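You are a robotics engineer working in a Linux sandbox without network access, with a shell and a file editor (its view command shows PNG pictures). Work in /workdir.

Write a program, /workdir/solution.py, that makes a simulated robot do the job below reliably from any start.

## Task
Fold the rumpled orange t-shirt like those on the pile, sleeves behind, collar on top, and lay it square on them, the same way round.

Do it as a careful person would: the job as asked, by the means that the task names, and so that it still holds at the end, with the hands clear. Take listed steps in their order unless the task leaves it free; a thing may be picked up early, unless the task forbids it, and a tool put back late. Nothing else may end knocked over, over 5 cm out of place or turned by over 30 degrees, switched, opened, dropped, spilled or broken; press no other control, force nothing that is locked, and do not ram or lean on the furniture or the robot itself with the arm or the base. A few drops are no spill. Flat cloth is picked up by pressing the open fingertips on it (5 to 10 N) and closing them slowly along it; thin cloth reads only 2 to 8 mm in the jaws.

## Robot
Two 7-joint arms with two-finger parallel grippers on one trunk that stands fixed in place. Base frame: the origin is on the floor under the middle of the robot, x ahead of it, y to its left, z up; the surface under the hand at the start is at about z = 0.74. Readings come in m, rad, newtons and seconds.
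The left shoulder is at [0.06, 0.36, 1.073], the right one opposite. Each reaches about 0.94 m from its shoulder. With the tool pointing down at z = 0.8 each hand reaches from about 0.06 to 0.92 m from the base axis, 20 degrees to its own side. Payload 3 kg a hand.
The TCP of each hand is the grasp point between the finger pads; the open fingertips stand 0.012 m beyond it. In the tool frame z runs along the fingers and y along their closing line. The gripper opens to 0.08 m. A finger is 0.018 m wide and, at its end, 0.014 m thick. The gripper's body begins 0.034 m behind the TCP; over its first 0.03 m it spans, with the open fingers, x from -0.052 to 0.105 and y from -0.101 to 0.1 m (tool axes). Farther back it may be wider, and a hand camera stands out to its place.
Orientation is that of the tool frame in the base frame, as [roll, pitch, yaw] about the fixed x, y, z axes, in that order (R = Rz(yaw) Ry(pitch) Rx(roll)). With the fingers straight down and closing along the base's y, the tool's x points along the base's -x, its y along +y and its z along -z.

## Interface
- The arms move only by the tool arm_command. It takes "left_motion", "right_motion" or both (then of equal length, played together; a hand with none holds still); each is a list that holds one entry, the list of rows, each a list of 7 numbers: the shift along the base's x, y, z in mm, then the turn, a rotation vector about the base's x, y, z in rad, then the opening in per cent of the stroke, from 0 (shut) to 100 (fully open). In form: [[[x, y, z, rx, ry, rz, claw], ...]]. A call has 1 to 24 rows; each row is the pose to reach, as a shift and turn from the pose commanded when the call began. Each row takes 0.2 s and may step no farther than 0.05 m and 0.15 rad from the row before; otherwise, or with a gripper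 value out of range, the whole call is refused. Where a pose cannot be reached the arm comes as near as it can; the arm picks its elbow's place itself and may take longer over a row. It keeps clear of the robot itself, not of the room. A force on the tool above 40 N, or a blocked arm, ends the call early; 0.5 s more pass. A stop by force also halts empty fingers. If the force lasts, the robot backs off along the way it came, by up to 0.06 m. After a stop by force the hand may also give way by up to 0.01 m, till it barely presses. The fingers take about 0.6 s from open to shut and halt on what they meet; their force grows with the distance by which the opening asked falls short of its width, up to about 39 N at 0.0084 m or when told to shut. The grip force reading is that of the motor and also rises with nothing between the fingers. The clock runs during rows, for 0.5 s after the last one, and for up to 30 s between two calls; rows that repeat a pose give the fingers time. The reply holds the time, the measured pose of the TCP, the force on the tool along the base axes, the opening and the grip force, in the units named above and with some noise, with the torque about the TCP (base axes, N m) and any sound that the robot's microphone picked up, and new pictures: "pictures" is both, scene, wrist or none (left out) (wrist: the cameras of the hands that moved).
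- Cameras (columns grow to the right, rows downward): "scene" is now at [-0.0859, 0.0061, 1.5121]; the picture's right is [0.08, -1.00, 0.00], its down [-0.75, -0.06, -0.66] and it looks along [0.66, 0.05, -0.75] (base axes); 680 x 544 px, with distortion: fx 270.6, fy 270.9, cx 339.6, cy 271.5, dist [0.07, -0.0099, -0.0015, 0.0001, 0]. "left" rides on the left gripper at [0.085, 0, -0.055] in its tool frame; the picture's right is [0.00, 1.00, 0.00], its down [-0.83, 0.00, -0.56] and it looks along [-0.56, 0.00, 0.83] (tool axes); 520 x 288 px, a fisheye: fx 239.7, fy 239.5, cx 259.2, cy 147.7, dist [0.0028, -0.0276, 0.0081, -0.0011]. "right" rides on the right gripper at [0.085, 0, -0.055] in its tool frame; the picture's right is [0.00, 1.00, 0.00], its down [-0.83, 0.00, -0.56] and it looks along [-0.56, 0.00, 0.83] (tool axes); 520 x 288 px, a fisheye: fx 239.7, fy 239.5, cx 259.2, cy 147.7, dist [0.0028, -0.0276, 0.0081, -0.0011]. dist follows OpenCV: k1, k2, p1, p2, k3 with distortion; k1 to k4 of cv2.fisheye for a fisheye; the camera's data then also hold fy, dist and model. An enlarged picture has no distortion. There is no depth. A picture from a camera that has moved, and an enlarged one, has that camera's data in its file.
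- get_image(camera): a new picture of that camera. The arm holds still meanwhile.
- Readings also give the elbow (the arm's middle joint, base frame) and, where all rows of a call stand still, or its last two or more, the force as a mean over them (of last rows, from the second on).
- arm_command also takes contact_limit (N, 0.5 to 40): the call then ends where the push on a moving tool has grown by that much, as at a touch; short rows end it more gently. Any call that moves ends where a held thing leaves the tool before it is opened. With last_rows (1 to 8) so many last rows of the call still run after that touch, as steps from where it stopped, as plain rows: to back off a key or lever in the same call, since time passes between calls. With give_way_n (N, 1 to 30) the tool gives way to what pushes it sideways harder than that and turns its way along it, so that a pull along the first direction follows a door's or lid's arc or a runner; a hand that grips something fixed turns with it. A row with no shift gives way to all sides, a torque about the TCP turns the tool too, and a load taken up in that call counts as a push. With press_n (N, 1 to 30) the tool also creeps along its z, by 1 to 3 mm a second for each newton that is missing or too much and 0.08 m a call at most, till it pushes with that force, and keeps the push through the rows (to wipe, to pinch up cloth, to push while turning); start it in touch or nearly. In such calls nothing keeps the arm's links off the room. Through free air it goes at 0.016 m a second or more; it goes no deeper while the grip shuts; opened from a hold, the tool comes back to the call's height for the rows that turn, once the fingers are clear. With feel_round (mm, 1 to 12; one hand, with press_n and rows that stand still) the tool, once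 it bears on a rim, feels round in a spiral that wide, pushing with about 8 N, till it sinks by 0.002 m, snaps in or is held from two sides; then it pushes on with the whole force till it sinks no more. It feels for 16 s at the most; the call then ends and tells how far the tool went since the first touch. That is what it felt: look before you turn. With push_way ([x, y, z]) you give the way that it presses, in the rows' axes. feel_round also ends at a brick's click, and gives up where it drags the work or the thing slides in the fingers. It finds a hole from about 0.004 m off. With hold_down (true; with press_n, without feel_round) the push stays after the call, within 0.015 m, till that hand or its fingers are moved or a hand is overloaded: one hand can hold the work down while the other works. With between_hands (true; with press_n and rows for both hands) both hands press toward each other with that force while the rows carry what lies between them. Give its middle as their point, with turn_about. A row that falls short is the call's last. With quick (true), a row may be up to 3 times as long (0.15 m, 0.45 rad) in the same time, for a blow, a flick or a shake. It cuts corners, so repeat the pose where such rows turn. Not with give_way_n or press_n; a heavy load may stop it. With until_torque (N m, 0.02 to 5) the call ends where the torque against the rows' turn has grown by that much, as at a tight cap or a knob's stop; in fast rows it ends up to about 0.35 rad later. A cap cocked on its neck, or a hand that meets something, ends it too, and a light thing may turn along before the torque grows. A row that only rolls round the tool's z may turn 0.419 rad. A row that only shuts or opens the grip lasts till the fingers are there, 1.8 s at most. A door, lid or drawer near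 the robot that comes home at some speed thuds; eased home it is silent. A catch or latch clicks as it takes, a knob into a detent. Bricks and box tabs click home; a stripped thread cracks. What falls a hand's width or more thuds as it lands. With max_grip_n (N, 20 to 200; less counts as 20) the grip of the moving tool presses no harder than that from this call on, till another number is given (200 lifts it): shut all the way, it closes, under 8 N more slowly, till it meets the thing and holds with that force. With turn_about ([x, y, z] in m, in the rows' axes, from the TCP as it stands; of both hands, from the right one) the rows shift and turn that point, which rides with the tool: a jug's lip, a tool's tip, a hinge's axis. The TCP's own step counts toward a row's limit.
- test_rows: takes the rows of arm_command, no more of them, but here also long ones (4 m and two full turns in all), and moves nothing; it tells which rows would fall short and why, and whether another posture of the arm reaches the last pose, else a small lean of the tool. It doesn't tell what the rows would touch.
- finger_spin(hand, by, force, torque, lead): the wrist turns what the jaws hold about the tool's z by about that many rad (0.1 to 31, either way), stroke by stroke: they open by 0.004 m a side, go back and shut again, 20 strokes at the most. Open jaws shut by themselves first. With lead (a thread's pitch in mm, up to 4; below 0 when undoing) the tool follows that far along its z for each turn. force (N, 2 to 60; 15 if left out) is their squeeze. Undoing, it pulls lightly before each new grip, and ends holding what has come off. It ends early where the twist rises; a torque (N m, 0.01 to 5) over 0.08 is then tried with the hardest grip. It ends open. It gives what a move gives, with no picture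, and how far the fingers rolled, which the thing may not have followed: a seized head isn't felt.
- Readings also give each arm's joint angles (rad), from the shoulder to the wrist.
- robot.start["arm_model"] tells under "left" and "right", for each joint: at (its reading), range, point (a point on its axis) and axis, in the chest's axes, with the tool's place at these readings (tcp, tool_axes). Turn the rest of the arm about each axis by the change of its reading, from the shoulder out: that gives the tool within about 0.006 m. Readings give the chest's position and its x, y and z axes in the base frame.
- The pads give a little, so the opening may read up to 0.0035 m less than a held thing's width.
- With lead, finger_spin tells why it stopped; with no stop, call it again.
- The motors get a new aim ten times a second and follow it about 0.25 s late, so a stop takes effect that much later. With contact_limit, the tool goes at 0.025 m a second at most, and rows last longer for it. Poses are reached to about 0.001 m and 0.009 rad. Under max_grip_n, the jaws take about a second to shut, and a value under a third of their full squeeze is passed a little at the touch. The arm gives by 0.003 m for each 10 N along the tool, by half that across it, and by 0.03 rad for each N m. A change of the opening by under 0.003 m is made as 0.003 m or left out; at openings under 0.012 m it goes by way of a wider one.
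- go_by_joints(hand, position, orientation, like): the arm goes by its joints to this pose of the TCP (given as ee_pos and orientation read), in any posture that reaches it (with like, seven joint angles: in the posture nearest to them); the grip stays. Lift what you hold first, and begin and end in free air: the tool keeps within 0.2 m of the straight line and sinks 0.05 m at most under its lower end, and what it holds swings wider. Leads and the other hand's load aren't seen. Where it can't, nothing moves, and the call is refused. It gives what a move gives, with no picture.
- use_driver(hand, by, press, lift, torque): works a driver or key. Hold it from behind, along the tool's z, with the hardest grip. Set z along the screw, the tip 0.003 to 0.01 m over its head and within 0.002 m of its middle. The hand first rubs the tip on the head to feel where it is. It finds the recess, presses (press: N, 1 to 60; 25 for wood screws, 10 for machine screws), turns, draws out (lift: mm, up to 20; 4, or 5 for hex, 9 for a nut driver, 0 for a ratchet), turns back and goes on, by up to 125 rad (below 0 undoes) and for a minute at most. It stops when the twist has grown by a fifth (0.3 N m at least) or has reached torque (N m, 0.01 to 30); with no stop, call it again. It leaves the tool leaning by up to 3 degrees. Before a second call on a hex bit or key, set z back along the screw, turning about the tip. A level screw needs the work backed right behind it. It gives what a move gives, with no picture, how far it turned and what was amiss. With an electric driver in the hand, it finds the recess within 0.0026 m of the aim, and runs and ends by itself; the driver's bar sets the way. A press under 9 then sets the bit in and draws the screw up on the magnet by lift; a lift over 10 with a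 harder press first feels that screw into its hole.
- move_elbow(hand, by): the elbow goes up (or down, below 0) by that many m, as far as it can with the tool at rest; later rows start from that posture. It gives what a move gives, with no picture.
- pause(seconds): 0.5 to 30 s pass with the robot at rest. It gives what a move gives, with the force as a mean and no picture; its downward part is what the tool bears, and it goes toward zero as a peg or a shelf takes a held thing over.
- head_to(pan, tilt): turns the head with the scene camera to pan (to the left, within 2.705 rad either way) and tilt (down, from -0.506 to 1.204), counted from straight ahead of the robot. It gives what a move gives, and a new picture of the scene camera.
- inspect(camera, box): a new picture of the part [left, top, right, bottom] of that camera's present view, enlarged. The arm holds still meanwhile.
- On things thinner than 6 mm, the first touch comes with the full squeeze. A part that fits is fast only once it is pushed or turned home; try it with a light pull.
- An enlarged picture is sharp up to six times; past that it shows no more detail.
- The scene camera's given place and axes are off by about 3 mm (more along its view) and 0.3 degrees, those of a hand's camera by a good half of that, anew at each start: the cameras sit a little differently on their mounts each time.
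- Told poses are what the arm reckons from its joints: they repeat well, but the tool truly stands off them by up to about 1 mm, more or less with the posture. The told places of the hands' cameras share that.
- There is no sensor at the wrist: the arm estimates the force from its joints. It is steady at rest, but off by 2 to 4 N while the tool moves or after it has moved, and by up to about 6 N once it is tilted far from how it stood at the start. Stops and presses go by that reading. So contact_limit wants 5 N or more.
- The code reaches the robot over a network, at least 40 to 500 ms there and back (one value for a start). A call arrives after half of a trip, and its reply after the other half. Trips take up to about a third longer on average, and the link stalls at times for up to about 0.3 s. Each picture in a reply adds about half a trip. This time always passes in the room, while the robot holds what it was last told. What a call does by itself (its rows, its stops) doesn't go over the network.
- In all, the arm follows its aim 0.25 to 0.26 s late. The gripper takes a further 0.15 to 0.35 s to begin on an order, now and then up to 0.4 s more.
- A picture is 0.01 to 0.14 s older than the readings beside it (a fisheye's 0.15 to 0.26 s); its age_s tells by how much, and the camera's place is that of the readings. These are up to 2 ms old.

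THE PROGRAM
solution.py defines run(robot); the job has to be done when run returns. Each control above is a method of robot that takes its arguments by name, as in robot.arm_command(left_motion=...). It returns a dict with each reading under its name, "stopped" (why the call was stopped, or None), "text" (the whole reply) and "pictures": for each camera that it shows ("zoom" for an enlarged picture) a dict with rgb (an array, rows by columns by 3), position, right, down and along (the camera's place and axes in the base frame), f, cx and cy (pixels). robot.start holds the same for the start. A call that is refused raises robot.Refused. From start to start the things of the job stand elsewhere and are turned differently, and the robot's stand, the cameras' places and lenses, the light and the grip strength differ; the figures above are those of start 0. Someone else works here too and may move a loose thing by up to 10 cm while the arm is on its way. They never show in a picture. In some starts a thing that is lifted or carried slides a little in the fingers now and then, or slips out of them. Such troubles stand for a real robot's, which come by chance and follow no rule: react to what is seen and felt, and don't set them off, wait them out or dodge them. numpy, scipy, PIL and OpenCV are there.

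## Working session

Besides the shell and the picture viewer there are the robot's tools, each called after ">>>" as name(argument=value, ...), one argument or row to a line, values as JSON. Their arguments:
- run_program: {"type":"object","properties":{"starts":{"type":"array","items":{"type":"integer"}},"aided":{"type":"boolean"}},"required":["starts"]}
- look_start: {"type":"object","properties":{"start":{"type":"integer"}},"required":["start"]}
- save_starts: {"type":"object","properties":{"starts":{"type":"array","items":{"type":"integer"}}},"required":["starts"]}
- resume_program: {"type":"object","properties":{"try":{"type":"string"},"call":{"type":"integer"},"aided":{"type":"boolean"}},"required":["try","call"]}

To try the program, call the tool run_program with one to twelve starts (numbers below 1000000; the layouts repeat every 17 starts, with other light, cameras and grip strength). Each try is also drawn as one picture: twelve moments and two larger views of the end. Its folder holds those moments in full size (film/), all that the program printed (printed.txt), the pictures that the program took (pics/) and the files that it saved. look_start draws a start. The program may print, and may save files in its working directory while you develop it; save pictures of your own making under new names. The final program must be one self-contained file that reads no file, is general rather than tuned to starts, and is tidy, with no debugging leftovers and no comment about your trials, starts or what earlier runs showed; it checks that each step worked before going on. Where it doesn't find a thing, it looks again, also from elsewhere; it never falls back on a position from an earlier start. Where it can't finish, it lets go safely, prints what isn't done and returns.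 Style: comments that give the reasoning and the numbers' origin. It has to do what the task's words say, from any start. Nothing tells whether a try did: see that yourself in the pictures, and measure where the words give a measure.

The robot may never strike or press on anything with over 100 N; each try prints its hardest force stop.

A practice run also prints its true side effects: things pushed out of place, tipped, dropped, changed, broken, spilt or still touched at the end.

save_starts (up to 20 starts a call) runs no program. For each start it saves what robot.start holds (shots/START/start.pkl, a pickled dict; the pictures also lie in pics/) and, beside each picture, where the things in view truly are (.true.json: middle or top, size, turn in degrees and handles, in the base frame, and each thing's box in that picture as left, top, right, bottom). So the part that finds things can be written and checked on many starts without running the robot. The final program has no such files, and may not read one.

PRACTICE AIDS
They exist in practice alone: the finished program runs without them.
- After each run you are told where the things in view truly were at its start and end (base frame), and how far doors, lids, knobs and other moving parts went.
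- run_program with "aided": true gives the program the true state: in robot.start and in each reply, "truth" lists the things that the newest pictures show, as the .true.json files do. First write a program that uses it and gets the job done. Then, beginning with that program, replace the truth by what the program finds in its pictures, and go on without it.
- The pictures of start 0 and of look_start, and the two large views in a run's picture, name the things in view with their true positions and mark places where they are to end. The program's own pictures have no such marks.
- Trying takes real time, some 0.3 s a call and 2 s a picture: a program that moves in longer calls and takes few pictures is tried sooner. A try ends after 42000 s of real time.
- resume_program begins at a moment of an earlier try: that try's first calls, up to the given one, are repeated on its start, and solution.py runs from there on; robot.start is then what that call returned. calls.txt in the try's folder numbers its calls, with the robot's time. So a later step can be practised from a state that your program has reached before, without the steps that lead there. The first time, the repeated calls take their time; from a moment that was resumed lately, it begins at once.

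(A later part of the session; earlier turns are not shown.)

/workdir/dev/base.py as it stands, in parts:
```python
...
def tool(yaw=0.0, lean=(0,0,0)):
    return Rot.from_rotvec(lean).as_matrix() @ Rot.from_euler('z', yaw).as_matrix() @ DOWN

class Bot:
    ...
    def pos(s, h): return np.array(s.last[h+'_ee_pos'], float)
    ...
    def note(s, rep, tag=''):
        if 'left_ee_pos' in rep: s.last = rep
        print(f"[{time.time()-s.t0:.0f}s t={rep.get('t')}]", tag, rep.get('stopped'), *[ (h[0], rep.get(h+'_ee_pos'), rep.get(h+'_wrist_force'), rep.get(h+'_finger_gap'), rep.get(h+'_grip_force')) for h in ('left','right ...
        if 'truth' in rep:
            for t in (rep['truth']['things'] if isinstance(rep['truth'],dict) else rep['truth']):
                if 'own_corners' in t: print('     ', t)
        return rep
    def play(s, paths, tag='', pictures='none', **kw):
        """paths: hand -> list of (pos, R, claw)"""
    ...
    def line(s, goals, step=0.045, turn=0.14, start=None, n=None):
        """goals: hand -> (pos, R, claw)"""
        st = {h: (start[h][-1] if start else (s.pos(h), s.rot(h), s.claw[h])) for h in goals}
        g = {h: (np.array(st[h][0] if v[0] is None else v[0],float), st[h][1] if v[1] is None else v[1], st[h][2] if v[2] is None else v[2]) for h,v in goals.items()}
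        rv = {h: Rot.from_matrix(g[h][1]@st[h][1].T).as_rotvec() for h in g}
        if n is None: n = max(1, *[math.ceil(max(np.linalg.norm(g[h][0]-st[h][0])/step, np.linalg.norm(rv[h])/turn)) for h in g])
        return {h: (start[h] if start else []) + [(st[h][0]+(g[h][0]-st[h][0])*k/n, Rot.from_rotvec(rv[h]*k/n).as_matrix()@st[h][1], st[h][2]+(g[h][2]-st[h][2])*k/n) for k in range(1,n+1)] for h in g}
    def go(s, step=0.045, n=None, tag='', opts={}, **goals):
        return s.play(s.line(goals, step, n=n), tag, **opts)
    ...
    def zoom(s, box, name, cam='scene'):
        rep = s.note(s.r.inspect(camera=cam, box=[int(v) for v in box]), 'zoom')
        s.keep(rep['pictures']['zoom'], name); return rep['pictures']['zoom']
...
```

View /workdir/runs/002_start0/film.png

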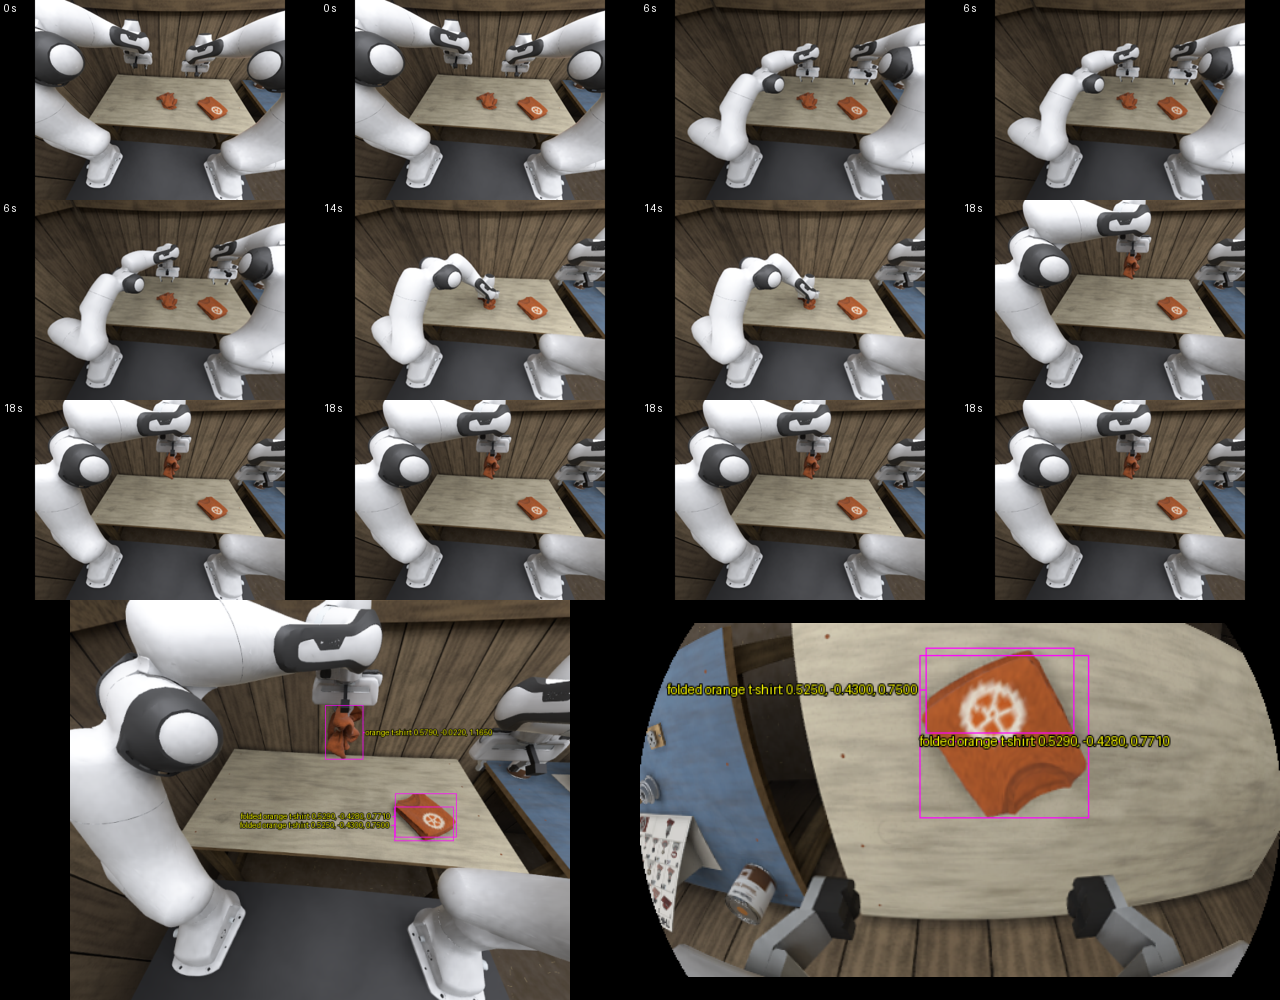

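View /workdir/runs/002_start0/pics/001_zoom.png

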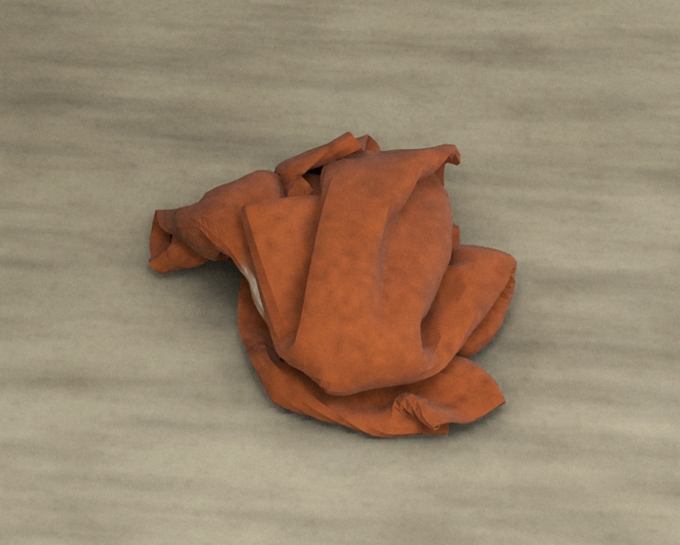

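View /workdir/runs/002_start0/pics/002_zoom.png

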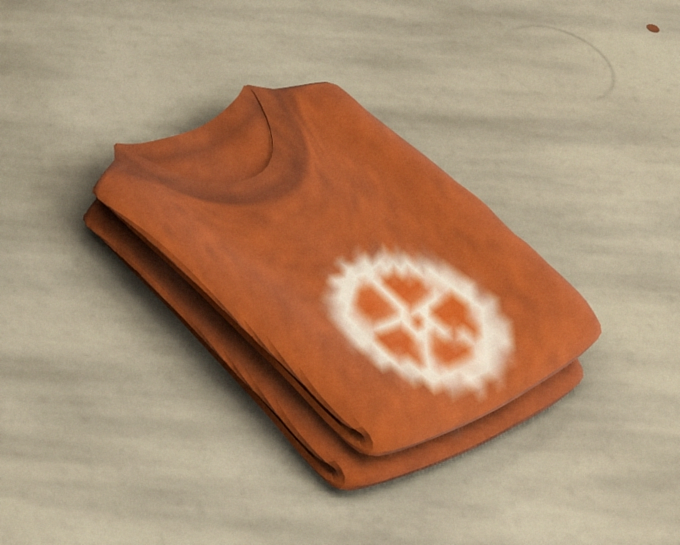

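```bash
cd /workdir; python3 - <<E
from PIL import Image
d='runs/002_start0/pics/'
ims=[Image.open(d+n+'.png') for n in ['004_left','005_right','008_left','009_right']]
W=Image.new('RGB',(520*2,288*2))
for i,m in enumerate(ims): W.paste(m,(520*(i%2),288*(i//2)))
W.resize((1560,864),Image.LANCZOS).save('pics/a.png')
E
cat runs/002_start0/pics/001_zoom.json; head -1 runs/002_start0/printed.txt
```

```text
{"position": [-0.0859, 0.0061, 1.5121], "right": [0.0767, -0.9971, 0.0], "down": [-0.7467, -0.0574, -0.6627], "along": [0.6607, 0.0508, -0.7489], "f": 1741.0, "cx": 209.6, "cy": 265.9, "age_s": 0.106}dict_keys(['stopped', 'text', 't', 'left_ee_pos', 'left_orientation', 'left_wrist_force', 'left_moment', 'left_finger_gap', 'left_grip_force', 'left_joint angles', 'left_elbow', 'right_ee_pos', 'right_orientation', 'right_wrist_force', 'right_moment', 'right_finger_gap', 'right_grip_force', 'right_joint angles', 'right_elbow', 'chest position', 'chest axes', 'head pan, tilt', 'truth', 'pictures', 'arm_model']) [{'name': 'orange t-shirt', 'centre': [0.578, -0.022, 0.768], 'corners': [[0.497, -0.111, 0.753], [0.688, -0.041, 0.751], [0.629, 0.093, 0.747], [0.478, -0.015, 0.778]], 'top_z': 0.813, 'own_corners': [[0.558, -0.084, 0.742], [0.646, -0.058, 0.742], [0.674, -0.029, 0.741], [0.494, -0.064, 0.741]], 'lies_open': 0.2, 'neck': [0.601, 0.077, 0.742]}, {'name': 'folded orange t-shirt', 'centre': [0.529, -0.428, 0.771], 'size': [0.189, 0.229, 0.021], 'yaw': -58.0, 'tilt': 0, 'foot_top_z': [0.761, 0.782]}, {'name': 'folded orange t-shirt', 'centre': [0.525, -0.43, 0.75], 'size': [0.189, 0.229, 0.021], 'yaw': -61.0, 'tilt': 0, 'foot_top_z': [0.738, 0.762]}]
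```

View /workdir/pics/a.png

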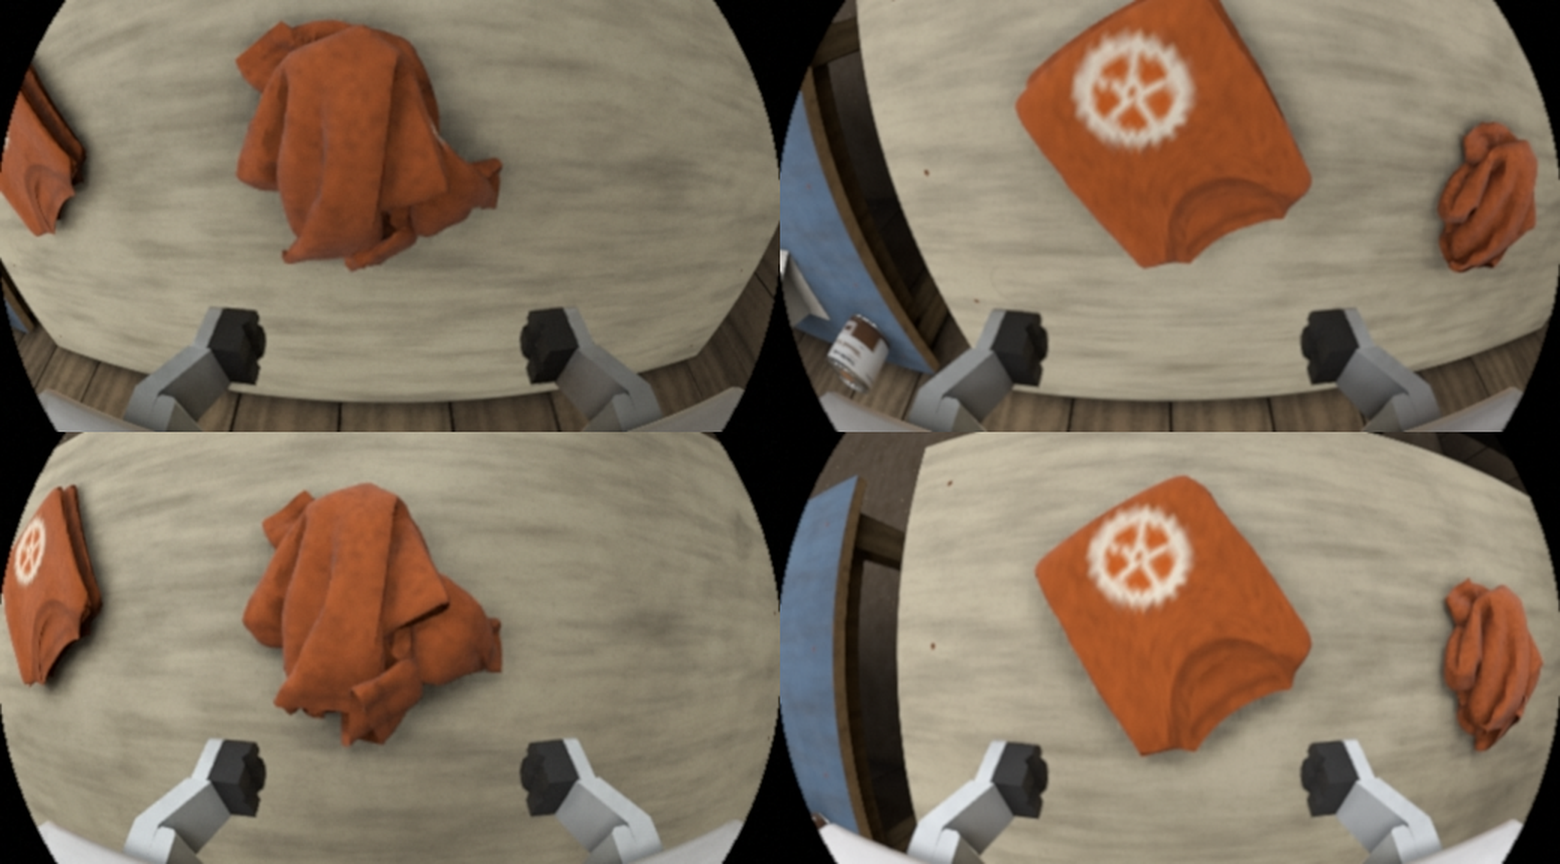

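```bash
cd /workdir && cat >> dev/base.py <<'E'

def project(pic, P):
    P=np.atleast_2d(P)-pic['position']
    x=P@pic['right']/(P@pic['along']); y=P@pic['down']/(P@pic['along'])
    d=pic.get('dist')
    if d is not None and pic.get('model')=='fisheye':
        r=np.hypot(x,y)+1e-12; th=np.arctan(r); s=th*(1+d[0]*th**2+d[1]*th**4+d[2]*th**6+d[3]*th**8)/r; x,y=x*s,y*s
    elif d is not None:
        r2=x*x+y*y; s=1+d[0]*r2+d[1]*r2**2+d[4]*r2**3
        x,y=x*s+2*d[2]*x*y+d[3]*(r2+2*x*x), y*s+d[2]*(r2+2*y*y)+2*d[3]*x*y
    return np.c_[pic['f']*x+pic['cx'], pic.get('fy',pic['f'])*y+pic['cy']]
def zoom_at(b, c, half, name):
    c=np.array(c,float); h=np.array(half,float)
    pts=[c+h*[i,j,k] for i in(-1,1) for j in(-1,1) for k in(-1,1)]
    uv=project(b.scene,pts)
    lo=np.maximum(uv.min(0),0); hi=np.minimum(uv.max(0),[679,543])
    return b.zoom([*lo,*hi],name)
def shirt(rep):
    return [t for t in rep['truth'] if 'own_corners' in t][0]
LAY={0:0.6105,1:0.4585,2:0.6274,3:0.5425,4:0.5904,5:0.4799,6:0.4323,7:0.5441,8:0.6322,9:0.5885,10:0.5816,11:0.6428,12:0.5078,13:0.5464,14:0.5243,15:0.5398,16:0.5756}
def layout(robot):
    return min(LAY,key=lambda k:abs(LAY[k]-robot.start['left_ee_pos'][0]))
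E
cat > dev/p2.py <<'E'
ZT=0.739
def pinch(b,h,xy,yaw,op=50,mode='pos'):
    R=tool(yaw)
    p=b.line({h:([*xy,0.85],R,op)})
    p=b.line({h:([*xy,ZT+0.03],R,op)},start=p)
    if mode=='pos':
        p=b.line({h:([*xy,ZT+0.0115],R,op)},start=p,n=2)
        b.play(p,'down')
        q=b.pos(h)
        b.play({h:[(np.array([*xy,ZT+0.0115+0.0001*(k%2)]),R,op*max(0,1-k/4)) for k in range(1,6)]},'close')
    else:
        p=b.line({h:([*xy,ZT+0.018],R,op)},start=p,n=1)
        b.play(p,'down')
        q=b.pos(h)
        b.play({h:[(q,R,op)]*3+[(q,R,op*max(0,1-k/4)) for k in range(1,5)]},'press close',press_n=7)
        print(b.last['text'])
def run(robot):
    b = Bot(robot); b.scene=robot.start['pictures']['scene']
    print('abs',time.time())
    k=layout(robot); t=shirt(robot.start); oc=np.array(t['own_corners']); c=np.array(t['centre'])
    b.go(right=([0.4,-0.55,1.1],tool(0),100))
    tgt={0:t['neck'],8:oc[3],10:oc[1],13:oc[2],9:t['neck'],15:oc[3]}[k]
    tgt=np.array(tgt); d=(tgt-c)[:2]; d/=np.linalg.norm(d)
    ang=math.atan2(d[1],d[0])   # close across the tip
    yaw=(ang+math.pi/2)%math.pi-math.pi/2
    if k in (9,15): yaw=(ang)%math.pi-math.pi/2   # close along the tip
    xy=tgt[:2]-d*0.005
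    pinch(b,'left',xy,yaw,50,'pos' if k in(0,8,9) else 'press')
    p=b.line({'left':([xy[0],xy[1],1.0],None,0)})
    p=b.line({'left':([0.55,0.1,1.36],tool(0),0)},start=p)
    b.play(p,'lift')
    zoom_at(b,[0.55,0.1,1.05],[0.1,0.2,0.3],'hang')
    p=b.line({'left':([0.55,-0.1,1.30],None,0)})
    p=b.line({'left':([0.55,-0.05,1.15],None,0)},start=p)
    p=b.line({'left':([0.55,0.40,0.79],None,0)},start=p)
    p=b.line({'left':([0.55,0.48,0.77],None,0)},start=p)
    p=b.line({'left':([0.55,0.485,0.77],None,60)},start=p,n=3)
    p=b.line({'left':([0.55,0.55,0.95],None,60)},start=p)
    b.play(p,'lay')
    zoom_at(b,[0.55,0.2,0.74],[0.2,0.35,0.0],'laid')
    b.go(left=([0.5,0.55,1.1],None,None))
    b.note(robot.pause(seconds=2),'pause')
    zoom_at(b,[0.55,0.2,0.74],[0.2,0.35,0.0],'laid2')
    print('abs',time.time())
E
cat dev/base.py dev/p2.py > solution.py
```

```text
(no output)
```

>>> run_program(
  starts=[0,8,10,13,9,15],
  aided=true,
)

```text
start 0: the program crashed; ended at 20 s after 7 calls; force stops 0; side effects: club tee is still touched; picture: runs/003_start0/film.png
truly, at the start (base frame, m): orange t-shirt middle [0.578, -0.022, 0.768], its own corners (two of the hem, then the upper outer ends) [[0.558, -0.084, 0.742], [0.646, -0.058, 0.742], [0.674, -0.029, 0.741], [0.494, -0.064, 0.741]], the middle of its top edge [0.601, 0.077, 0.742], 20% lying open; folded orange t-shirt middle [0.529, -0.428, 0.771], turned -58.0 degrees; folded orange t-shirt middle [0.525, -0.43, 0.75], turned -61.0 degrees
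truly, at the end (base frame, m): orange t-shirt middle [0.515, -0.085, 1.143], its own corners (two of the hem, then the upper outer ends) [[0.52, -0.082, 0.929], [0.484, -0.083, 0.958], [0.58, -0.086, 1.131], [0.525, -0.042, 1.066]], the middle of its top edge [0.559, -0.076, 1.291], 11% lying open; folded orange t-shirt middle [0.529, -0.428, 0.771], turned -58.0 degrees; folded orange t-shirt middle [0.525, -0.43, 0.75], turned -61.0 degrees
497, -0.111, 0.753], [0.689, -0.039, 0.755], [0.6, 0.103, 0.749], [0.476, -0.035, 0.746]], 'top_z': 0.811, 'own_corners': [[0.558, -0.084, 0.742], [0.646, -0.059, 0.742], [0.674, -0.029, 0.741], [0.494, -0.064, 0.741]], 'lies_open': 0.2, 'neck': [0.603, 0.081, 0.742]}
[310s t=17.5] lift None ('l', [0.5455, 0.1029, 1.3502], [1.2, 0.5, -1.2], 0.0048, 38.8) ('r', [0.4011, -0.5496, 1.1], [-1.0, -1.1, -0.6], 0.0799, 0.1)
      {'name': 'orange t-shirt', 'centre': [0.51, 0.098, 1.187], 'corners': [[0.54, 0.024, 1.185], [0.591, 0.078, 1.171], [0.465, 0.164, 1.019], [0.426, 0.112, 1.03]], 'top_z': 1.362, 'own_corners': [[0.512, 0.101, 0.974], [0.476, 0.112, 1.004], [0.575, 0.092, 1.175], [0.523, 0.141, 1.111]], 'lies_open': 0.11, 'neck': [0.556, 0.103, 1.336]}
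[315s t=None] zoom None ('l', None, None, None, None) ('r', None, None, None, None)
      {'name': 'orange t-shirt', 'centre': [0.512, 0.095, 1.188], 'corners': [[0.544, 0.021, 1.187], [0.595, 0.083, 1.174], [0.459, 0.151, 1.018], [0.429, 0.093, 1.03]], 'top_z': 1.362, 'own_corners': [[0.52, 0.097, 0.975], [0.48, 0.103, 1.004], [0.578, 0.096, 1.176], [0.521, 0.14, 1.112]], 'lies_open': 0.1, 'neck': [0.555, 0.103, 1.336]}
[351s t=19.8] lay None ('l', [0.5488, -0.0765, 1.305], [-0.1, 0.2, -1.1], 0.0048, 38.5) ('r', [0.4007, -0.5497, 1.1002], [0.1, -1.4, -0.8], 0.0799, 0.1)
      {'name': 'orange t-shirt', 'centre': [0.515, -0.077, 1.142], 'corners': [[0.523, -0.154, 1.166], [0.597, -0.096, 1.127], [0.464, -0.01, 0.975], [0.432, -0.067, 0.984]], 'top_z': 1.317, 'own_corners': [[0.521, -0.061, 0.929], [0.484, -0.062, 0.958], [0.581, -0.082, 1.13], [0.528, -0.03, 1.068]], 'lies_open': 0.11, 'neck': [0.559, -0.076, 1.291]}
Traceback (most recent call last):
  File "solution.py", line 113, in run
    b.play(p,'lay')
    ~~~~~~^^^^^^^^^
  File "solution.py", line 33, in play
    rep = s.note(s.r.arm_command(pictures=pictures if a+24>=n else 'none', **args, **kw), tag)
                 ~~~~~~~~~~~~~~~^^^^^^^^^^^^^^^^^^^^^^^^^^^^^^^^^^^^^^^^^^^^^^^^^^^^^^^^
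Refused: row 1 steps farther than a row can; nothing moved

start 8: the program crashed; ended at 19 s after 7 calls; force stops 0; side effects: club tee is still touched; picture: runs/003_start8/film.png
truly, at the start (base frame, m): orange t-shirt middle [0.527, 0.013, 0.768], its own corners (two of the hem, then the upper outer ends) [[0.511, -0.051, 0.742], [0.598, -0.02, 0.742], [0.624, 0.012, 0.741], [0.446, -0.034, 0.741]], the middle of its top edge [0.544, 0.113, 0.742], 20% lying open; folded orange t-shirt middle [0.568, -0.41, 0.771], turned -95.0 degrees; folded orange t-shirt middle [0.567, -0.411, 0.75], turned -98.0 degrees
truly, at the end (base frame, m): orange t-shirt middle [0.578, -0.073, 1.202], its own corners (two of the hem, then the upper outer ends) [[0.601, -0.105, 1.13], [0.606, -0.13, 1.187], [0.535, -0.028, 1.019], [0.54, -0.084, 1.277]], the middle of its top edge [0.61, -0.065, 1.087], 12% lying open; folded orange t-shirt middle [0.568, -0.41, 0.771], turned -95.0 degrees; folded orange t-shirt middle [0.567, -0.411, 0.75], turned -98.0 degrees
: [[0.522, -0.084, 0.757], [0.637, 0.029, 0.747], [0.553, 0.132, 0.742], [0.426, -0.04, 0.753]], 'top_z': 0.811, 'own_corners': [[0.509, -0.049, 0.741], [0.595, -0.023, 0.745], [0.623, 0.013, 0.741], [0.449, -0.038, 0.74]], 'lies_open': 0.19, 'neck': [0.544, 0.113, 0.742]}
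[360s t=16.4] lift None ('l', [0.548, 0.1043, 1.3475], [-1.7, -1.3, 0.5], 0.0051, 42.7) ('r', [0.3997, -0.5499, 1.0998], [2.7, -0.5, 0.7], 0.08, 0.0)
      {'name': 'orange t-shirt', 'centre': [0.575, 0.109, 1.246], 'corners': [[0.649, 0.045, 1.263], [0.669, 0.087, 1.236], [0.517, 0.184, 1.146], [0.533, 0.044, 1.291]], 'top_z': 1.358, 'own_corners': [[0.594, 0.076, 1.173], [0.601, 0.049, 1.23], [0.53, 0.165, 1.064], [0.539, 0.096, 1.32]], 'lies_open': 0.12, 'neck': [0.603, 0.117, 1.129]}
[363s t=None] zoom None ('l', None, None, None, None) ('r', None, None, None, None)
      {'name': 'orange t-shirt', 'centre': [0.573, 0.107, 1.246], 'corners': [[0.65, 0.045, 1.264], [0.669, 0.086, 1.236], [0.511, 0.179, 1.147], [0.533, 0.042, 1.292]], 'top_z': 1.358, 'own_corners': [[0.596, 0.069, 1.174], [0.602, 0.046, 1.232], [0.524, 0.159, 1.064], [0.539, 0.096, 1.32]], 'lies_open': 0.12, 'neck': [0.599, 0.11, 1.128]}
[404s t=18.6] lay None ('l', [0.5487, -0.076, 1.3045], [-0.8, -0.7, 0.0], 0.0051, 43.3) ('r', [0.3997, -0.5499, 1.0998], [1.9, -1.1, 0.7], 0.08, 0.1)
      {'name': 'orange t-shirt', 'centre': [0.576, -0.071, 1.203], 'corners': [[0.65, -0.133, 1.219], [0.67, -0.091, 1.192], [0.517, 0.006, 1.104], [0.535, -0.136, 1.247]], 'top_z': 1.315, 'own_corners': [[0.596, -0.104, 1.13], [0.603, -0.129, 1.186], [0.533, -0.013, 1.02], [0.54, -0.084, 1.277]], 'lies_open': 0.12, 'neck': [0.604, -0.064, 1.086]}
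Traceback (most recent call last):
  File "solution.py", line 113, in run
    b.play(p,'lay')
    ~~~~~~^^^^^^^^^
  File "solution.py", line 33, in play
    rep = s.note(s.r.arm_command(pictures=pictures if a+24>=n else 'none', **args, **kw), tag)
                 ~~~~~~~~~~~~~~~^^^^^^^^^^^^^^^^^^^^^^^^^^^^^^^^^^^^^^^^^^^^^^^^^^^^^^^^
Refused: row 1 steps farther than a row can; nothing moved

start 10: the program crashed; ended at 16 s after 7 calls; force stops 0; side effects: club tee is still touched; picture: runs/003_start10/film.png
truly, at the start (base frame, m): orange t-shirt middle [0.588, -0.052, 0.768], its own corners (two of the hem, then the upper outer ends) [[0.571, -0.115, 0.742], [0.658, -0.086, 0.742], [0.685, -0.055, 0.741], [0.506, -0.097, 0.741]], the middle of its top edge [0.607, 0.048, 0.742], 20% lying open; folded orange t-shirt middle [0.588, -0.36, 0.771], turned -113.0 degrees; folded orange t-shirt middle [0.587, -0.351, 0.75], turned -116.0 degrees
truly, at the end (base frame, m): orange t-shirt middle [0.509, -0.09, 1.123], its own corners (two of the hem, then the upper outer ends) [[0.546, -0.118, 1.22], [0.553, -0.076, 1.273], [0.495, -0.028, 0.995], [0.523, -0.021, 0.976]], the middle of its top edge [0.474, -0.12, 0.943], 9% lying open; folded orange t-shirt middle [0.588, -0.36, 0.771], turned -113.0 degrees; folded orange t-shirt middle [0.587, -0.351, 0.75], turned -116.0 degrees
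, 1.162, -0.356]
right_elbow: [-0.0382, -0.371, 1.3839]
left joints allow a turn about the tool's z of: [4.189, -2.094]
chest position: [-0.0002, -0.0001, 1.0728]
chest axes: [[1.0, 0.0, 0.0002], [0.0, 1.0, -0.0001], [-0.0002, 0.0001, 1.0]]
head pan, tilt: [0.026, 0.848]
[252s t=12.9] lift None ('l', [0.5489, 0.1001, 1.355], [0.0, -2.5, -1.1], 0.0074, 13.3) ('r', [0.4001, -0.5497, 1.0997], [-1.7, 0.0, -1.3], 0.08, 0.0)
      {'name': 'orange t-shirt', 'centre': [0.511, 0.091, 1.173], 'corners': [[0.522, 0.011, 1.008], [0.576, 0.097, 1.34], [0.53, 0.173, 1.037], [0.426, 0.075, 1.005]], 'top_z': 1.374, 'own_corners': [[0.547, 0.063, 1.27], [0.553, 0.105, 1.323], [0.501, 0.155, 1.046], [0.53, 0.161, 1.027]], 'lies_open': 0.1, 'neck': [0.474, 0.061, 0.994]}
[257s t=None] zoom None ('l', None, None, None, None) ('r', None, None, None, None)
      {'name': 'orange t-shirt', 'centre': [0.509, 0.092, 1.173], 'corners': [[0.519, 0.013, 1.008], [0.576, 0.096, 1.34], [0.524, 0.176, 1.038], [0.422, 0.079, 1.006]], 'top_z': 1.374, 'own_corners': [[0.547, 0.064, 1.27], [0.554, 0.105, 1.323], [0.495, 0.156, 1.046], [0.524, 0.164, 1.027]], 'lies_open': 0.1, 'neck': [0.471, 0.064, 0.994]}
[310s t=15.5] lay None ('l', [0.5486, -0.0817, 1.3045], [3.9, -1.2, 0.9], 0.0074, 13.1) ('r', [0.4004, -0.5501, 1.0995], [-0.4, 0.5, -1.9], 0.08, 0.1)
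      {'name': 'orange t-shirt', 'centre': [0.51, -0.093, 1.122], 'corners': [[0.521, -0.178, 0.959], [0.576, -0.085, 1.289], [0.499, -0.02, 1.012], [0.426, -0.111, 0.955]], 'top_z': 1.323, 'own_corners': [[0.547, -0.119, 1.22], [0.553, -0.077, 1.273], [0.495, -0.033, 0.994], [0.524, -0.028, 0.974]], 'lies_open': 0.1, 'neck': [0.475, -0.126, 0.943]}
Traceback (most recent call last):
  File "solution.py", line 113, in run
    b.play(p,'lay')
    ~~~~~~^^^^^^^^^
  File "solution.py", line 33, in play
    rep = s.note(s.r.arm_command(pictures=pictures if a+24>=n else 'none', **args, **kw), tag)
                 ~~~~~~~~~~~~~~~^^^^^^^^^^^^^^^^^^^^^^^^^^^^^^^^^^^^^^^^^^^^^^^^^^^^^^^^
Refused: row 1 steps farther than a row can; nothing moved

start 13: the program crashed; ended at 19 s after 7 calls; force stops 0; side effects: club tee is still touched; picture: runs/003_start13/film.png
truly, at the start (base frame, m): orange t-shirt middle [0.55, 0.084, 0.768], its own corners (two of the hem, then the upper outer ends) [[0.526, 0.023, 0.742], [0.616, 0.044, 0.742], [0.646, 0.071, 0.741], [0.464, 0.048, 0.741]], the middle of its top edge [0.58, 0.182, 0.742], 20% lying open; folded orange t-shirt middle [0.496, -0.285, 0.771], turned -78.0 degrees; folded orange t-shirt middle [0.495, -0.275, 0.75], turned -81.0 degrees
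truly, at the end (base frame, m): orange t-shirt middle [0.523, -0.058, 1.051], its own corners (two of the hem, then the upper outer ends) [[0.505, -0.065, 0.824], [0.562, -0.04, 0.989], [0.549, -0.079, 1.291], [0.551, -0.021, 0.852]], the middle of its top edge [0.525, -0.125, 1.074], 9% lying open; folded orange t-shirt middle [0.496, -0.285, 0.771], turned -78.0 degrees; folded orange t-shirt middle [0.495, -0.275, 0.75], turned -81.0 degrees
98, -0.19, 1.166, -0.34]
right_elbow: [-0.0391, -0.3762, 1.3841]
left joints allow a turn about the tool's z of: [4.538, -2.269]
chest position: [-0.0002, -0.0001, 1.0731]
chest axes: [[1.0, 0.0, 0.0001], [0.0, 1.0, 0.0], [-0.0001, 0.0, 1.0]]
head pan, tilt: [0.183, 0.855]
[295s t=17.1] lift None ('l', [0.5481, 0.1006, 1.3567], [0.1, -0.6, 0.7], 0.0037, 13.6) ('r', [0.4014, -0.5493, 1.1], [-0.1, 1.2, -0.3], 0.08, 0.1)
      {'name': 'orange t-shirt', 'centre': [0.515, 0.109, 1.106], 'corners': [[0.487, 0.031, 0.995], [0.565, 0.08, 1.038], [0.57, 0.15, 0.935], [0.437, 0.142, 0.958]], 'top_z': 1.365, 'own_corners': [[0.481, 0.082, 0.883], [0.544, 0.098, 1.043], [0.547, 0.102, 1.343], [0.554, 0.14, 0.906]], 'lies_open': 0.1, 'neck': [0.521, 0.053, 1.129]}
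[297s t=None] zoom None ('l', None, None, None, None) ('r', None, None, None, None)
      {'name': 'orange t-shirt', 'centre': [0.517, 0.11, 1.107], 'corners': [[0.5, 0.031, 0.995], [0.569, 0.085, 1.038], [0.561, 0.158, 0.926], [0.438, 0.135, 0.958]], 'top_z': 1.366, 'own_corners': [[0.491, 0.082, 0.883], [0.546, 0.101, 1.044], [0.547, 0.102, 1.343], [0.551, 0.145, 0.907]], 'lies_open': 0.09, 'neck': [0.528, 0.054, 1.129]}
[323s t=19.2] lay None ('l', [0.5497, -0.0795, 1.3054], [0.8, -0.1, 1.1], 0.0037, 12.9) ('r', [0.401, -0.5494, 1.1003], [-0.7, 1.8, -0.9], 0.08, 0.0)
      {'name': 'orange t-shirt', 'centre': [0.524, -0.061, 1.051], 'corners': [[0.517, -0.146, 1.121], [0.581, -0.052, 0.919], [0.531, 0.009, 0.862], [0.445, -0.032, 0.901]], 'top_z': 1.313, 'own_corners': [[0.507, -0.073, 0.824], [0.564, -0.044, 0.99], [0.549, -0.079, 1.291], [0.555, -0.025, 0.852]], 'lies_open': 0.09, 'neck': [0.527, -0.127, 1.075]}
Traceback (most recent call last):
  File "solution.py", line 113, in run
    b.play(p,'lay')
    ~~~~~~^^^^^^^^^
  File "solution.py", line 33, in play
    rep = s.note(s.r.arm_command(pictures=pictures if a+24>=n else 'none', **args, **kw), tag)
                 ~~~~~~~~~~~~~~~^^^^^^^^^^^^^^^^^^^^^^^^^^^^^^^^^^^^^^^^^^^^^^^^^^^^^^^^
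Refused: row 1 steps farther than a row can; nothing moved

start 9: the program crashed; ended at 13 s after 7 calls; force stops 1, the hardest at 48 N; side effects: club tee is still touched; picture: runs/003_start9/film.png
truly, at the start (base frame, m): orange t-shirt middle [0.537, 0.023, 0.768], its own corners (two of the hem, then the upper outer ends) [[0.498, -0.03, 0.742], [0.59, -0.033, 0.742], [0.626, -0.014, 0.741], [0.444, 0.01, 0.741]], the middle of its top edge [0.59, 0.11, 0.742], 20% lying open; folded orange t-shirt middle [0.461, -0.435, 0.771], turned -99.0 degrees; folded orange t-shirt middle [0.459, -0.437, 0.75], turned -102.0 degrees
truly, at the end (base frame, m): orange t-shirt middle [0.546, -0.055, 1.091], its own corners (two of the hem, then the upper outer ends) [[0.504, -0.016, 0.905], [0.509, -0.072, 0.935], [0.554, -0.102, 1.111], [0.495, 0.005, 1.044]], the middle of its top edge [0.617, -0.05, 1.226], 13% lying open; folded orange t-shirt middle [0.461, -0.435, 0.771], turned -99.0 degrees; folded orange t-shirt middle [0.459, -0.437, 0.75], turned -102.0 degrees
: [[0.435, -0.034, 0.754], [0.637, -0.029, 0.751], [0.625, 0.121, 0.746], [0.448, 0.065, 0.778]], 'top_z': 0.809, 'own_corners': [[0.499, -0.03, 0.742], [0.59, -0.033, 0.742], [0.627, -0.014, 0.741], [0.445, 0.012, 0.741]], 'lies_open': 0.21, 'neck': [0.608, 0.108, 0.741]}
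[179s t=10.3] lift None ('l', [0.5495, 0.1, 1.3583], [0.3, 0.4, -1.5], 0.0032, 20.5) ('r', [0.3997, -0.5499, 1.0999], [-1.2, 0.0, 0.6], 0.08, 0.1)
      {'name': 'orange t-shirt', 'centre': [0.545, 0.099, 1.142], 'corners': [[0.494, 0.027, 0.943], [0.628, 0.082, 1.195], [0.541, 0.182, 1.11], [0.439, 0.104, 1.012]], 'top_z': 1.359, 'own_corners': [[0.505, 0.123, 0.952], [0.51, 0.064, 0.988], [0.558, 0.052, 1.165], [0.496, 0.161, 1.09]], 'lies_open': 0.14, 'neck': [0.616, 0.116, 1.275]}
[183s t=None] zoom None ('l', None, None, None, None) ('r', None, None, None, None)
      {'name': 'orange t-shirt', 'centre': [0.547, 0.101, 1.142], 'corners': [[0.494, 0.033, 0.942], [0.628, 0.076, 1.189], [0.546, 0.184, 1.11], [0.442, 0.112, 1.011]], 'top_z': 1.359, 'own_corners': [[0.517, 0.129, 0.951], [0.512, 0.071, 0.987], [0.559, 0.052, 1.165], [0.499, 0.167, 1.09]], 'lies_open': 0.14, 'neck': [0.617, 0.114, 1.275]}
[215s t=12.4] lay None ('l', [0.5498, -0.0735, 1.3066], [-0.5, -0.2, -1.1], 0.0032, 20.9) ('r', [0.3997, -0.5501, 1.0998], [-1.5, -0.2, -1.4], 0.08, 0.1)
      {'name': 'orange t-shirt', 'centre': [0.546, -0.078, 1.09], 'corners': [[0.5, -0.165, 0.9], [0.631, -0.082, 1.141], [0.531, 0.005, 1.058], [0.445, -0.081, 0.959]], 'top_z': 1.307, 'own_corners': [[0.505, -0.069, 0.899], [0.517, -0.124, 0.937], [0.557, -0.12, 1.113], [0.49, -0.023, 1.037]], 'lies_open': 0.14, 'neck': [0.615, -0.051, 1.224]}
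Traceback (most recent call last):
  File "solution.py", line 113, in run
    b.play(p,'lay')
    ~~~~~~^^^^^^^^^
  File "solution.py", line 33, in play
    rep = s.note(s.r.arm_command(pictures=pictures if a+24>=n else 'none', **args, **kw), tag)
                 ~~~~~~~~~~~~~~~^^^^^^^^^^^^^^^^^^^^^^^^^^^^^^^^^^^^^^^^^^^^^^^^^^^^^^^^
Refused: row 1 steps farther than a row can; nothing moved

start 15: the program crashed; ended at 21 s after 7 calls; force stops 0; side effects: club tee is still touched; picture: runs/003_start15/film.png
truly, at the start (base frame, m): orange t-shirt middle [0.516, 0.04, 0.768], its own corners (two of the hem, then the upper outer ends) [[0.519, -0.025, 0.742], [0.593, 0.029, 0.742], [0.609, 0.067, 0.741], [0.452, -0.028, 0.741]], the middle of its top edge [0.504, 0.141, 0.742], 20% lying open; folded orange t-shirt middle [0.497, -0.406, 0.771], turned -109.0 degrees; folded orange t-shirt middle [0.495, -0.4, 0.75], turned -111.0 degrees
truly, at the end (base frame, m): orange t-shirt middle [0.54, -0.081, 1.181], its own corners (two of the hem, then the upper outer ends) [[0.597, -0.071, 1.095], [0.556, -0.03, 1.095], [0.469, -0.081, 1.026], [0.551, -0.082, 1.281]], the middle of its top edge [0.525, -0.101, 1.055], 13% lying open; folded orange t-shirt middle [0.497, -0.406, 0.771], turned -109.0 degrees; folded orange t-shirt middle [0.495, -0.4, 0.75], turned -111.0 degrees
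53, 2.499, -0.197, 1.168, -0.339]
right_elbow: [-0.0407, -0.377, 1.383]
left joints allow a turn about the tool's z of: [4.363, -2.793]
chest position: [-0.0, -0.0, 1.0731]
chest axes: [[1.0, 0.0, 0.0001], [0.0, 1.0, 0.0], [-0.0001, 0.0, 1.0]]
head pan, tilt: [0.101, 0.888]
[370s t=17.7] lift None ('l', [0.5491, 0.1018, 1.3573], [0.5, -0.5, -1.4], 0.0047, 22.2) ('r', [0.3999, -0.5498, 1.1001], [-0.4, -0.1, 0.1], 0.0801, 0.0)
      {'name': 'orange t-shirt', 'centre': [0.54, 0.106, 1.234], 'corners': [[0.489, 0.04, 1.119], [0.641, 0.074, 1.296], [0.548, 0.196, 1.187], [0.443, 0.124, 1.23]], 'top_z': 1.36, 'own_corners': [[0.596, 0.117, 1.147], [0.556, 0.164, 1.153], [0.47, 0.117, 1.08], [0.551, 0.1, 1.333]], 'lies_open': 0.13, 'neck': [0.521, 0.088, 1.108]}
[376s t=None] zoom None ('l', None, None, None, None) ('r', None, None, None, None)
      {'name': 'orange t-shirt', 'centre': [0.542, 0.103, 1.234], 'corners': [[0.49, 0.031, 1.121], [0.642, 0.071, 1.276], [0.563, 0.19, 1.192], [0.45, 0.135, 1.228]], 'top_z': 1.36, 'own_corners': [[0.598, 0.112, 1.147], [0.565, 0.152, 1.152], [0.477, 0.108, 1.077], [0.551, 0.1, 1.333]], 'lies_open': 0.12, 'neck': [0.524, 0.078, 1.108]}
[414s t=20.3] lay None ('l', [0.5496, -0.0815, 1.3048], [1.8, -0.1, -1.1], 0.0047, 22.1) ('r', [0.3997, -0.5501, 1.1], [-0.6, 0.4, 1.0], 0.0801, 0.0)
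      {'name': 'orange t-shirt', 'centre': [0.543, -0.076, 1.181], 'corners': [[0.509, -0.142, 1.063], [0.642, -0.105, 1.244], [0.552, 0.016, 1.136], [0.441, -0.063, 1.177]], 'top_z': 1.307, 'own_corners': [[0.6, -0.058, 1.096], [0.557, -0.018, 1.099], [0.478, -0.071, 1.024], [0.551, -0.083, 1.281]], 'lies_open': 0.13, 'neck': [0.532, -0.088, 1.054]}
Traceback (most recent call last):
  File "solution.py", line 113, in run
    b.play(p,'lay')
    ~~~~~~^^^^^^^^^
  File "solution.py", line 33, in play
    rep = s.note(s.r.arm_command(pictures=pictures if a+24>=n else 'none', **args, **kw), tag)
                 ~~~~~~~~~~~~~~~^^^^^^^^^^^^^^^^^^^^^^^^^^^^^^^^^^^^^^^^^^^^^^^^^^^^^^^^
Refused: row 1 steps farther than a row can; nothing moved
```

```bash
cd /workdir; for k in 0 8 10 13 9 15; do echo == $k; grep -E "^abs|^\[" runs/003_start$k/printed.txt | cut -c1-150; done; grep -B2 -A6 "press close" runs/003_start10/printed.txt | cut -c1-400
python3 - <<E
from PIL import Image
import glob
ims=[Image.open(sorted(glob.glob(f'runs/003_start{k}/pics/*zoom.png'))[0]) for k in (0,8,10,13,9,15)]
print([m.size for m in ims])
W=Image.new('RGB',(680*3,544*2))
for i,m in enumerate(ims): W.paste(m,(680*(i%3),544*(i//3)))
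W.save('pics/a.png')
E
```

```text
== 0
abs 1798505754.5230997
[6s t=3.4]  None ('l', [0.6106, 0.2184, 1.0906], [0.8, 0.0, -0.2], 0.0799, 0.1) ('r', [0.4007, -0.5498, 1.1001], [-0.1, -1.5, 0.2], 0.0799, 0.2)
[33s t=6.9] down None ('l', [0.6008, 0.0712, 0.7556], [0.3, 0.3, 9.9], 0.0398, 0.0) ('r', [0.4011, -0.5497, 1.1004], [-0.2, -0.8, -0.6], 0.0799, 0.1)
[217s t=13.6] close None ('l', [0.603, 0.0708, 0.7553], [2.9, 0.3, 18.2], 0.0065, 17.1) ('r', [0.4009, -0.5497, 1.1004], [-0.5, -0.9, -0.5], 0.0799, 0
[310s t=17.5] lift None ('l', [0.5455, 0.1029, 1.3502], [1.2, 0.5, -1.2], 0.0048, 38.8) ('r', [0.4011, -0.5496, 1.1], [-1.0, -1.1, -0.6], 0.0799, 0.1)
[315s t=None] zoom None ('l', None, None, None, None) ('r', None, None, None, None)
[351s t=19.8] lay None ('l', [0.5488, -0.0765, 1.305], [-0.1, 0.2, -1.1], 0.0048, 38.5) ('r', [0.4007, -0.5497, 1.1002], [0.1, -1.4, -0.8], 0.0799, 0.
== 8
abs 1798505754.3830976
[5s t=2.4]  None ('l', [0.6323, 0.2898, 1.0601], [-0.6, -0.4, -0.3], 0.08, 0.1) ('r', [0.3996, -0.5499, 1.0999], [0.6, -0.3, 1.7], 0.08, 0.1)
[35s t=5.8] down None ('l', [0.4503, -0.0332, 0.7573], [-3.4, 0.6, 14.3], 0.0402, 0.2) ('r', [0.3993, -0.5498, 1.1], [1.3, -0.7, 0.1], 0.08, 0.0)
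[281s t=12.8] close None ('l', [0.4522, -0.0337, 0.757], [-2.5, -0.5, 29.1], 0.0066, 22.2) ('r', [0.3992, -0.5498, 1.1], [1.8, -0.7, 0.4], 0.08, 0.1)
[360s t=16.4] lift None ('l', [0.548, 0.1043, 1.3475], [-1.7, -1.3, 0.5], 0.0051, 42.7) ('r', [0.3997, -0.5499, 1.0998], [2.7, -0.5, 0.7], 0.08, 0.0)
[363s t=None] zoom None ('l', None, None, None, None) ('r', None, None, None, None)
[404s t=18.6] lay None ('l', [0.5487, -0.076, 1.3045], [-0.8, -0.7, 0.0], 0.0051, 43.3) ('r', [0.3997, -0.5499, 1.0998], [1.9, -1.1, 0.7], 0.08, 0.1)
== 10
abs 1798505753.743497
[4s t=2.4]  None ('l', [0.5819, 0.1998, 1.0678], [-0.1, -1.4, -0.9], 0.08, 0.1) ('r', [0.4, -0.5499, 1.0995], [-1.2, -0.3, -1.7], 0.08, 0.1)
[30s t=5.3] down None ('l', [0.6539, -0.0848, 0.7595], [-1.0, 0.4, 3.5], 0.04, 0.1) ('r', [0.4001, -0.5497, 1.0997], [-1.9, -1.3, -0.9], 0.08, 0.0)
[139s t=8.3] press close None ('l', [0.6548, -0.0845, 0.7582], [1.9, 2.1, 6.3], 0.0081, 14.6) ('r', [0.4001, -0.5497, 1.0997], [-1.8, -1.3, -0.9], 0.0
[252s t=12.9] lift None ('l', [0.5489, 0.1001, 1.355], [0.0, -2.5, -1.1], 0.0074, 13.3) ('r', [0.4001, -0.5497, 1.0997], [-1.7, 0.0, -1.3], 0.08, 0.0)
[257s t=None] zoom None ('l', None, None, None, None) ('r', None, None, None, None)
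[310s t=15.5] lay None ('l', [0.5486, -0.0817, 1.3045], [3.9, -1.2, 0.9], 0.0074, 13.1) ('r', [0.4004, -0.5501, 1.0995], [-0.4, 0.5, -1.9], 0.08, 0.1)
== 13
abs 1798505755.9063034
[6s t=3.1]  None ('l', [0.5465, 0.2133, 0.9978], [1.5, -0.7, 1.3], 0.08, 0.1) ('r', [0.4011, -0.5498, 1.0996], [-2.2, 0.0, -0.1], 0.08, 0.1)
[24s t=5.5] down None ('l', [0.6409, 0.0717, 0.7575], [-1.3, -1.2, 0.6], 0.0398, 0.1) ('r', [0.4012, -0.5493, 1.1001], [-0.8, 0.3, -0.4], 0.08, 0.0)
[221s t=13.3] press close None ('l', [0.6421, 0.0714, 0.7549], [0.6, -1.1, 6.7], 0.0037, 14.1) ('r', [0.4012, -0.5494, 1.1001], [-0.9, 0.8, -0.4], 0.0
[295s t=17.1] lift None ('l', [0.5481, 0.1006, 1.3567], [0.1, -0.6, 0.7], 0.0037, 13.6) ('r', [0.4014, -0.5493, 1.1], [-0.1, 1.2, -0.3], 0.08, 0.1)
[297s t=None] zoom None ('l', None, None, None, None) ('r', None, None, None, None)
[323s t=19.2] lay None ('l', [0.5497, -0.0795, 1.3054], [0.8, -0.1, 1.1], 0.0037, 12.9) ('r', [0.401, -0.5494, 1.1003], [-0.7, 1.8, -0.9], 0.08, 0.0)
== 9
abs 1798505753.62492
[4s t=2.6]  None ('l', [0.5885, 0.186, 1.1066], [0.5, -0.3, -0.8], 0.08, 0.2) ('r', [0.3998, -0.55, 1.0999], [-0.8, 0.5, -0.3], 0.08, 0.2)
[36s t=5.3] down None ('l', [0.5886, 0.1048, 0.7605], [-4.1, 1.2, 20.4], 0.04, 0.0) ('r', [0.3993, -0.5499, 1.1001], [-0.5, -0.2, -2.9], 0.08, 0.1)
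[77s t=6.4] close stopped in row 2 (left hand): the force on the tool passed its limit at 48 N (the readings are from after the stop); the commanded p
[179s t=10.3] lift None ('l', [0.5495, 0.1, 1.3583], [0.3, 0.4, -1.5], 0.0032, 20.5) ('r', [0.3997, -0.5499, 1.0999], [-1.2, 0.0, 0.6], 0.08, 0.1)
[183s t=None] zoom None ('l', None, None, None, None) ('r', None, None, None, None)
[215s t=12.4] lay None ('l', [0.5498, -0.0735, 1.3066], [-0.5, -0.2, -1.1], 0.0032, 20.9) ('r', [0.3997, -0.5501, 1.0998], [-1.5, -0.2, -1.4], 0.08, 0
== 15
abs 1798505752.7543492
[4s t=2.5]  None ('l', [0.54, 0.2592, 1.0744], [0.1, 0.2, -0.6], 0.0801, 0.0) ('r', [0.3998, -0.5498, 1.1002], [-0.3, 0.4, 0.2], 0.0801, 0.1)
[30s t=5.7] down None ('l', [0.4545, -0.0257, 0.7613], [-1.5, 2.3, 11.5], 0.04, 0.2) ('r', [0.3997, -0.5499, 1.1001], [-0.6, -0.4, 0.0], 0.0801, 0.0)
[293s t=13.8] press close None ('l', [0.4554, -0.0254, 0.7622], [0.8, 1.3, 7.0], 0.0083, 4.1) ('r', [0.3997, -0.5499, 1.1001], [-0.5, -0.5, 0.1], 0.08
[370s t=17.7] lift None ('l', [0.5491, 0.1018, 1.3573], [0.5, -0.5, -1.4], 0.0047, 22.2) ('r', [0.3999, -0.5498, 1.1001], [-0.4, -0.1, 0.1], 0.0801, 0
[376s t=None] zoom None ('l', None, None, None, None) ('r', None, None, None, None)
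[414s t=20.3] lay None ('l', [0.5496, -0.0815, 1.3048], [1.8, -0.1, -1.1], 0.0047, 22.1) ('r', [0.3997, -0.5501, 1.1], [-0.6, 0.4, 1.0], 0.0801, 0.0)
[30s t=5.3] down None ('l', [0.6539, -0.0848, 0.7595], [-1.0, 0.4, 3.5], 0.04, 0.1) ('r', [0.4001, -0.5497, 1.0997], [-1.9, -1.3, -0.9], 0.08, 0.0)
      {'name': 'orange t-shirt', 'centre': [0.592, -0.054, 0.763], 'corners': [[0.512, -0.145, 0.752], [0.701, -0.058, 0.747], [0.636, 0.065, 0.747], [0.487, -0.069, 0.746]], 'top_z': 0.811, 'own_corners': [[0.571, -0.116, 0.742], [0.658, -0.084, 0.741], [0.683, -0.055, 0.741], [0.506, -0.097, 0.741]], 'lies_open': 0.2, 'neck': [0.608, 0.048, 0.742]}
[139s t=8.3] press close None ('l', [0.6548, -0.0845, 0.7582], [1.9, 2.1, 6.3], 0.0081, 14.6) ('r', [0.4001, -0.5497, 1.0997], [-1.8, -1.3, -0.9], 0.08, 0.0)
      {'name': 'orange t-shirt', 'centre': [0.593, -0.056, 0.763], 'corners': [[0.514, -0.146, 0.751], [0.694, -0.075, 0.749], [0.638, 0.064, 0.748], [0.487, -0.07, 0.746]], 'top_z': 0.812, 'own_corners': [[0.573, -0.118, 0.742], [0.655, -0.086, 0.741], [0.678, -0.07, 0.741], [0.506, -0.097, 0.741]], 'lies_open': 0.2, 'neck': [0.608, 0.047, 0.742]}
t: 8.3
left_ee_pos: [0.6548, -0.0845, 0.7582]
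left_orientation: [3.136, 0.0, 2.688]
left_wrist_force: [1.9, 2.1, 6.3]
left_mean force: [0.64, 1.32, 6.24]
[(680, 545), (680, 545), (680, 545), (680, 545), (680, 545), (680, 545)]
```

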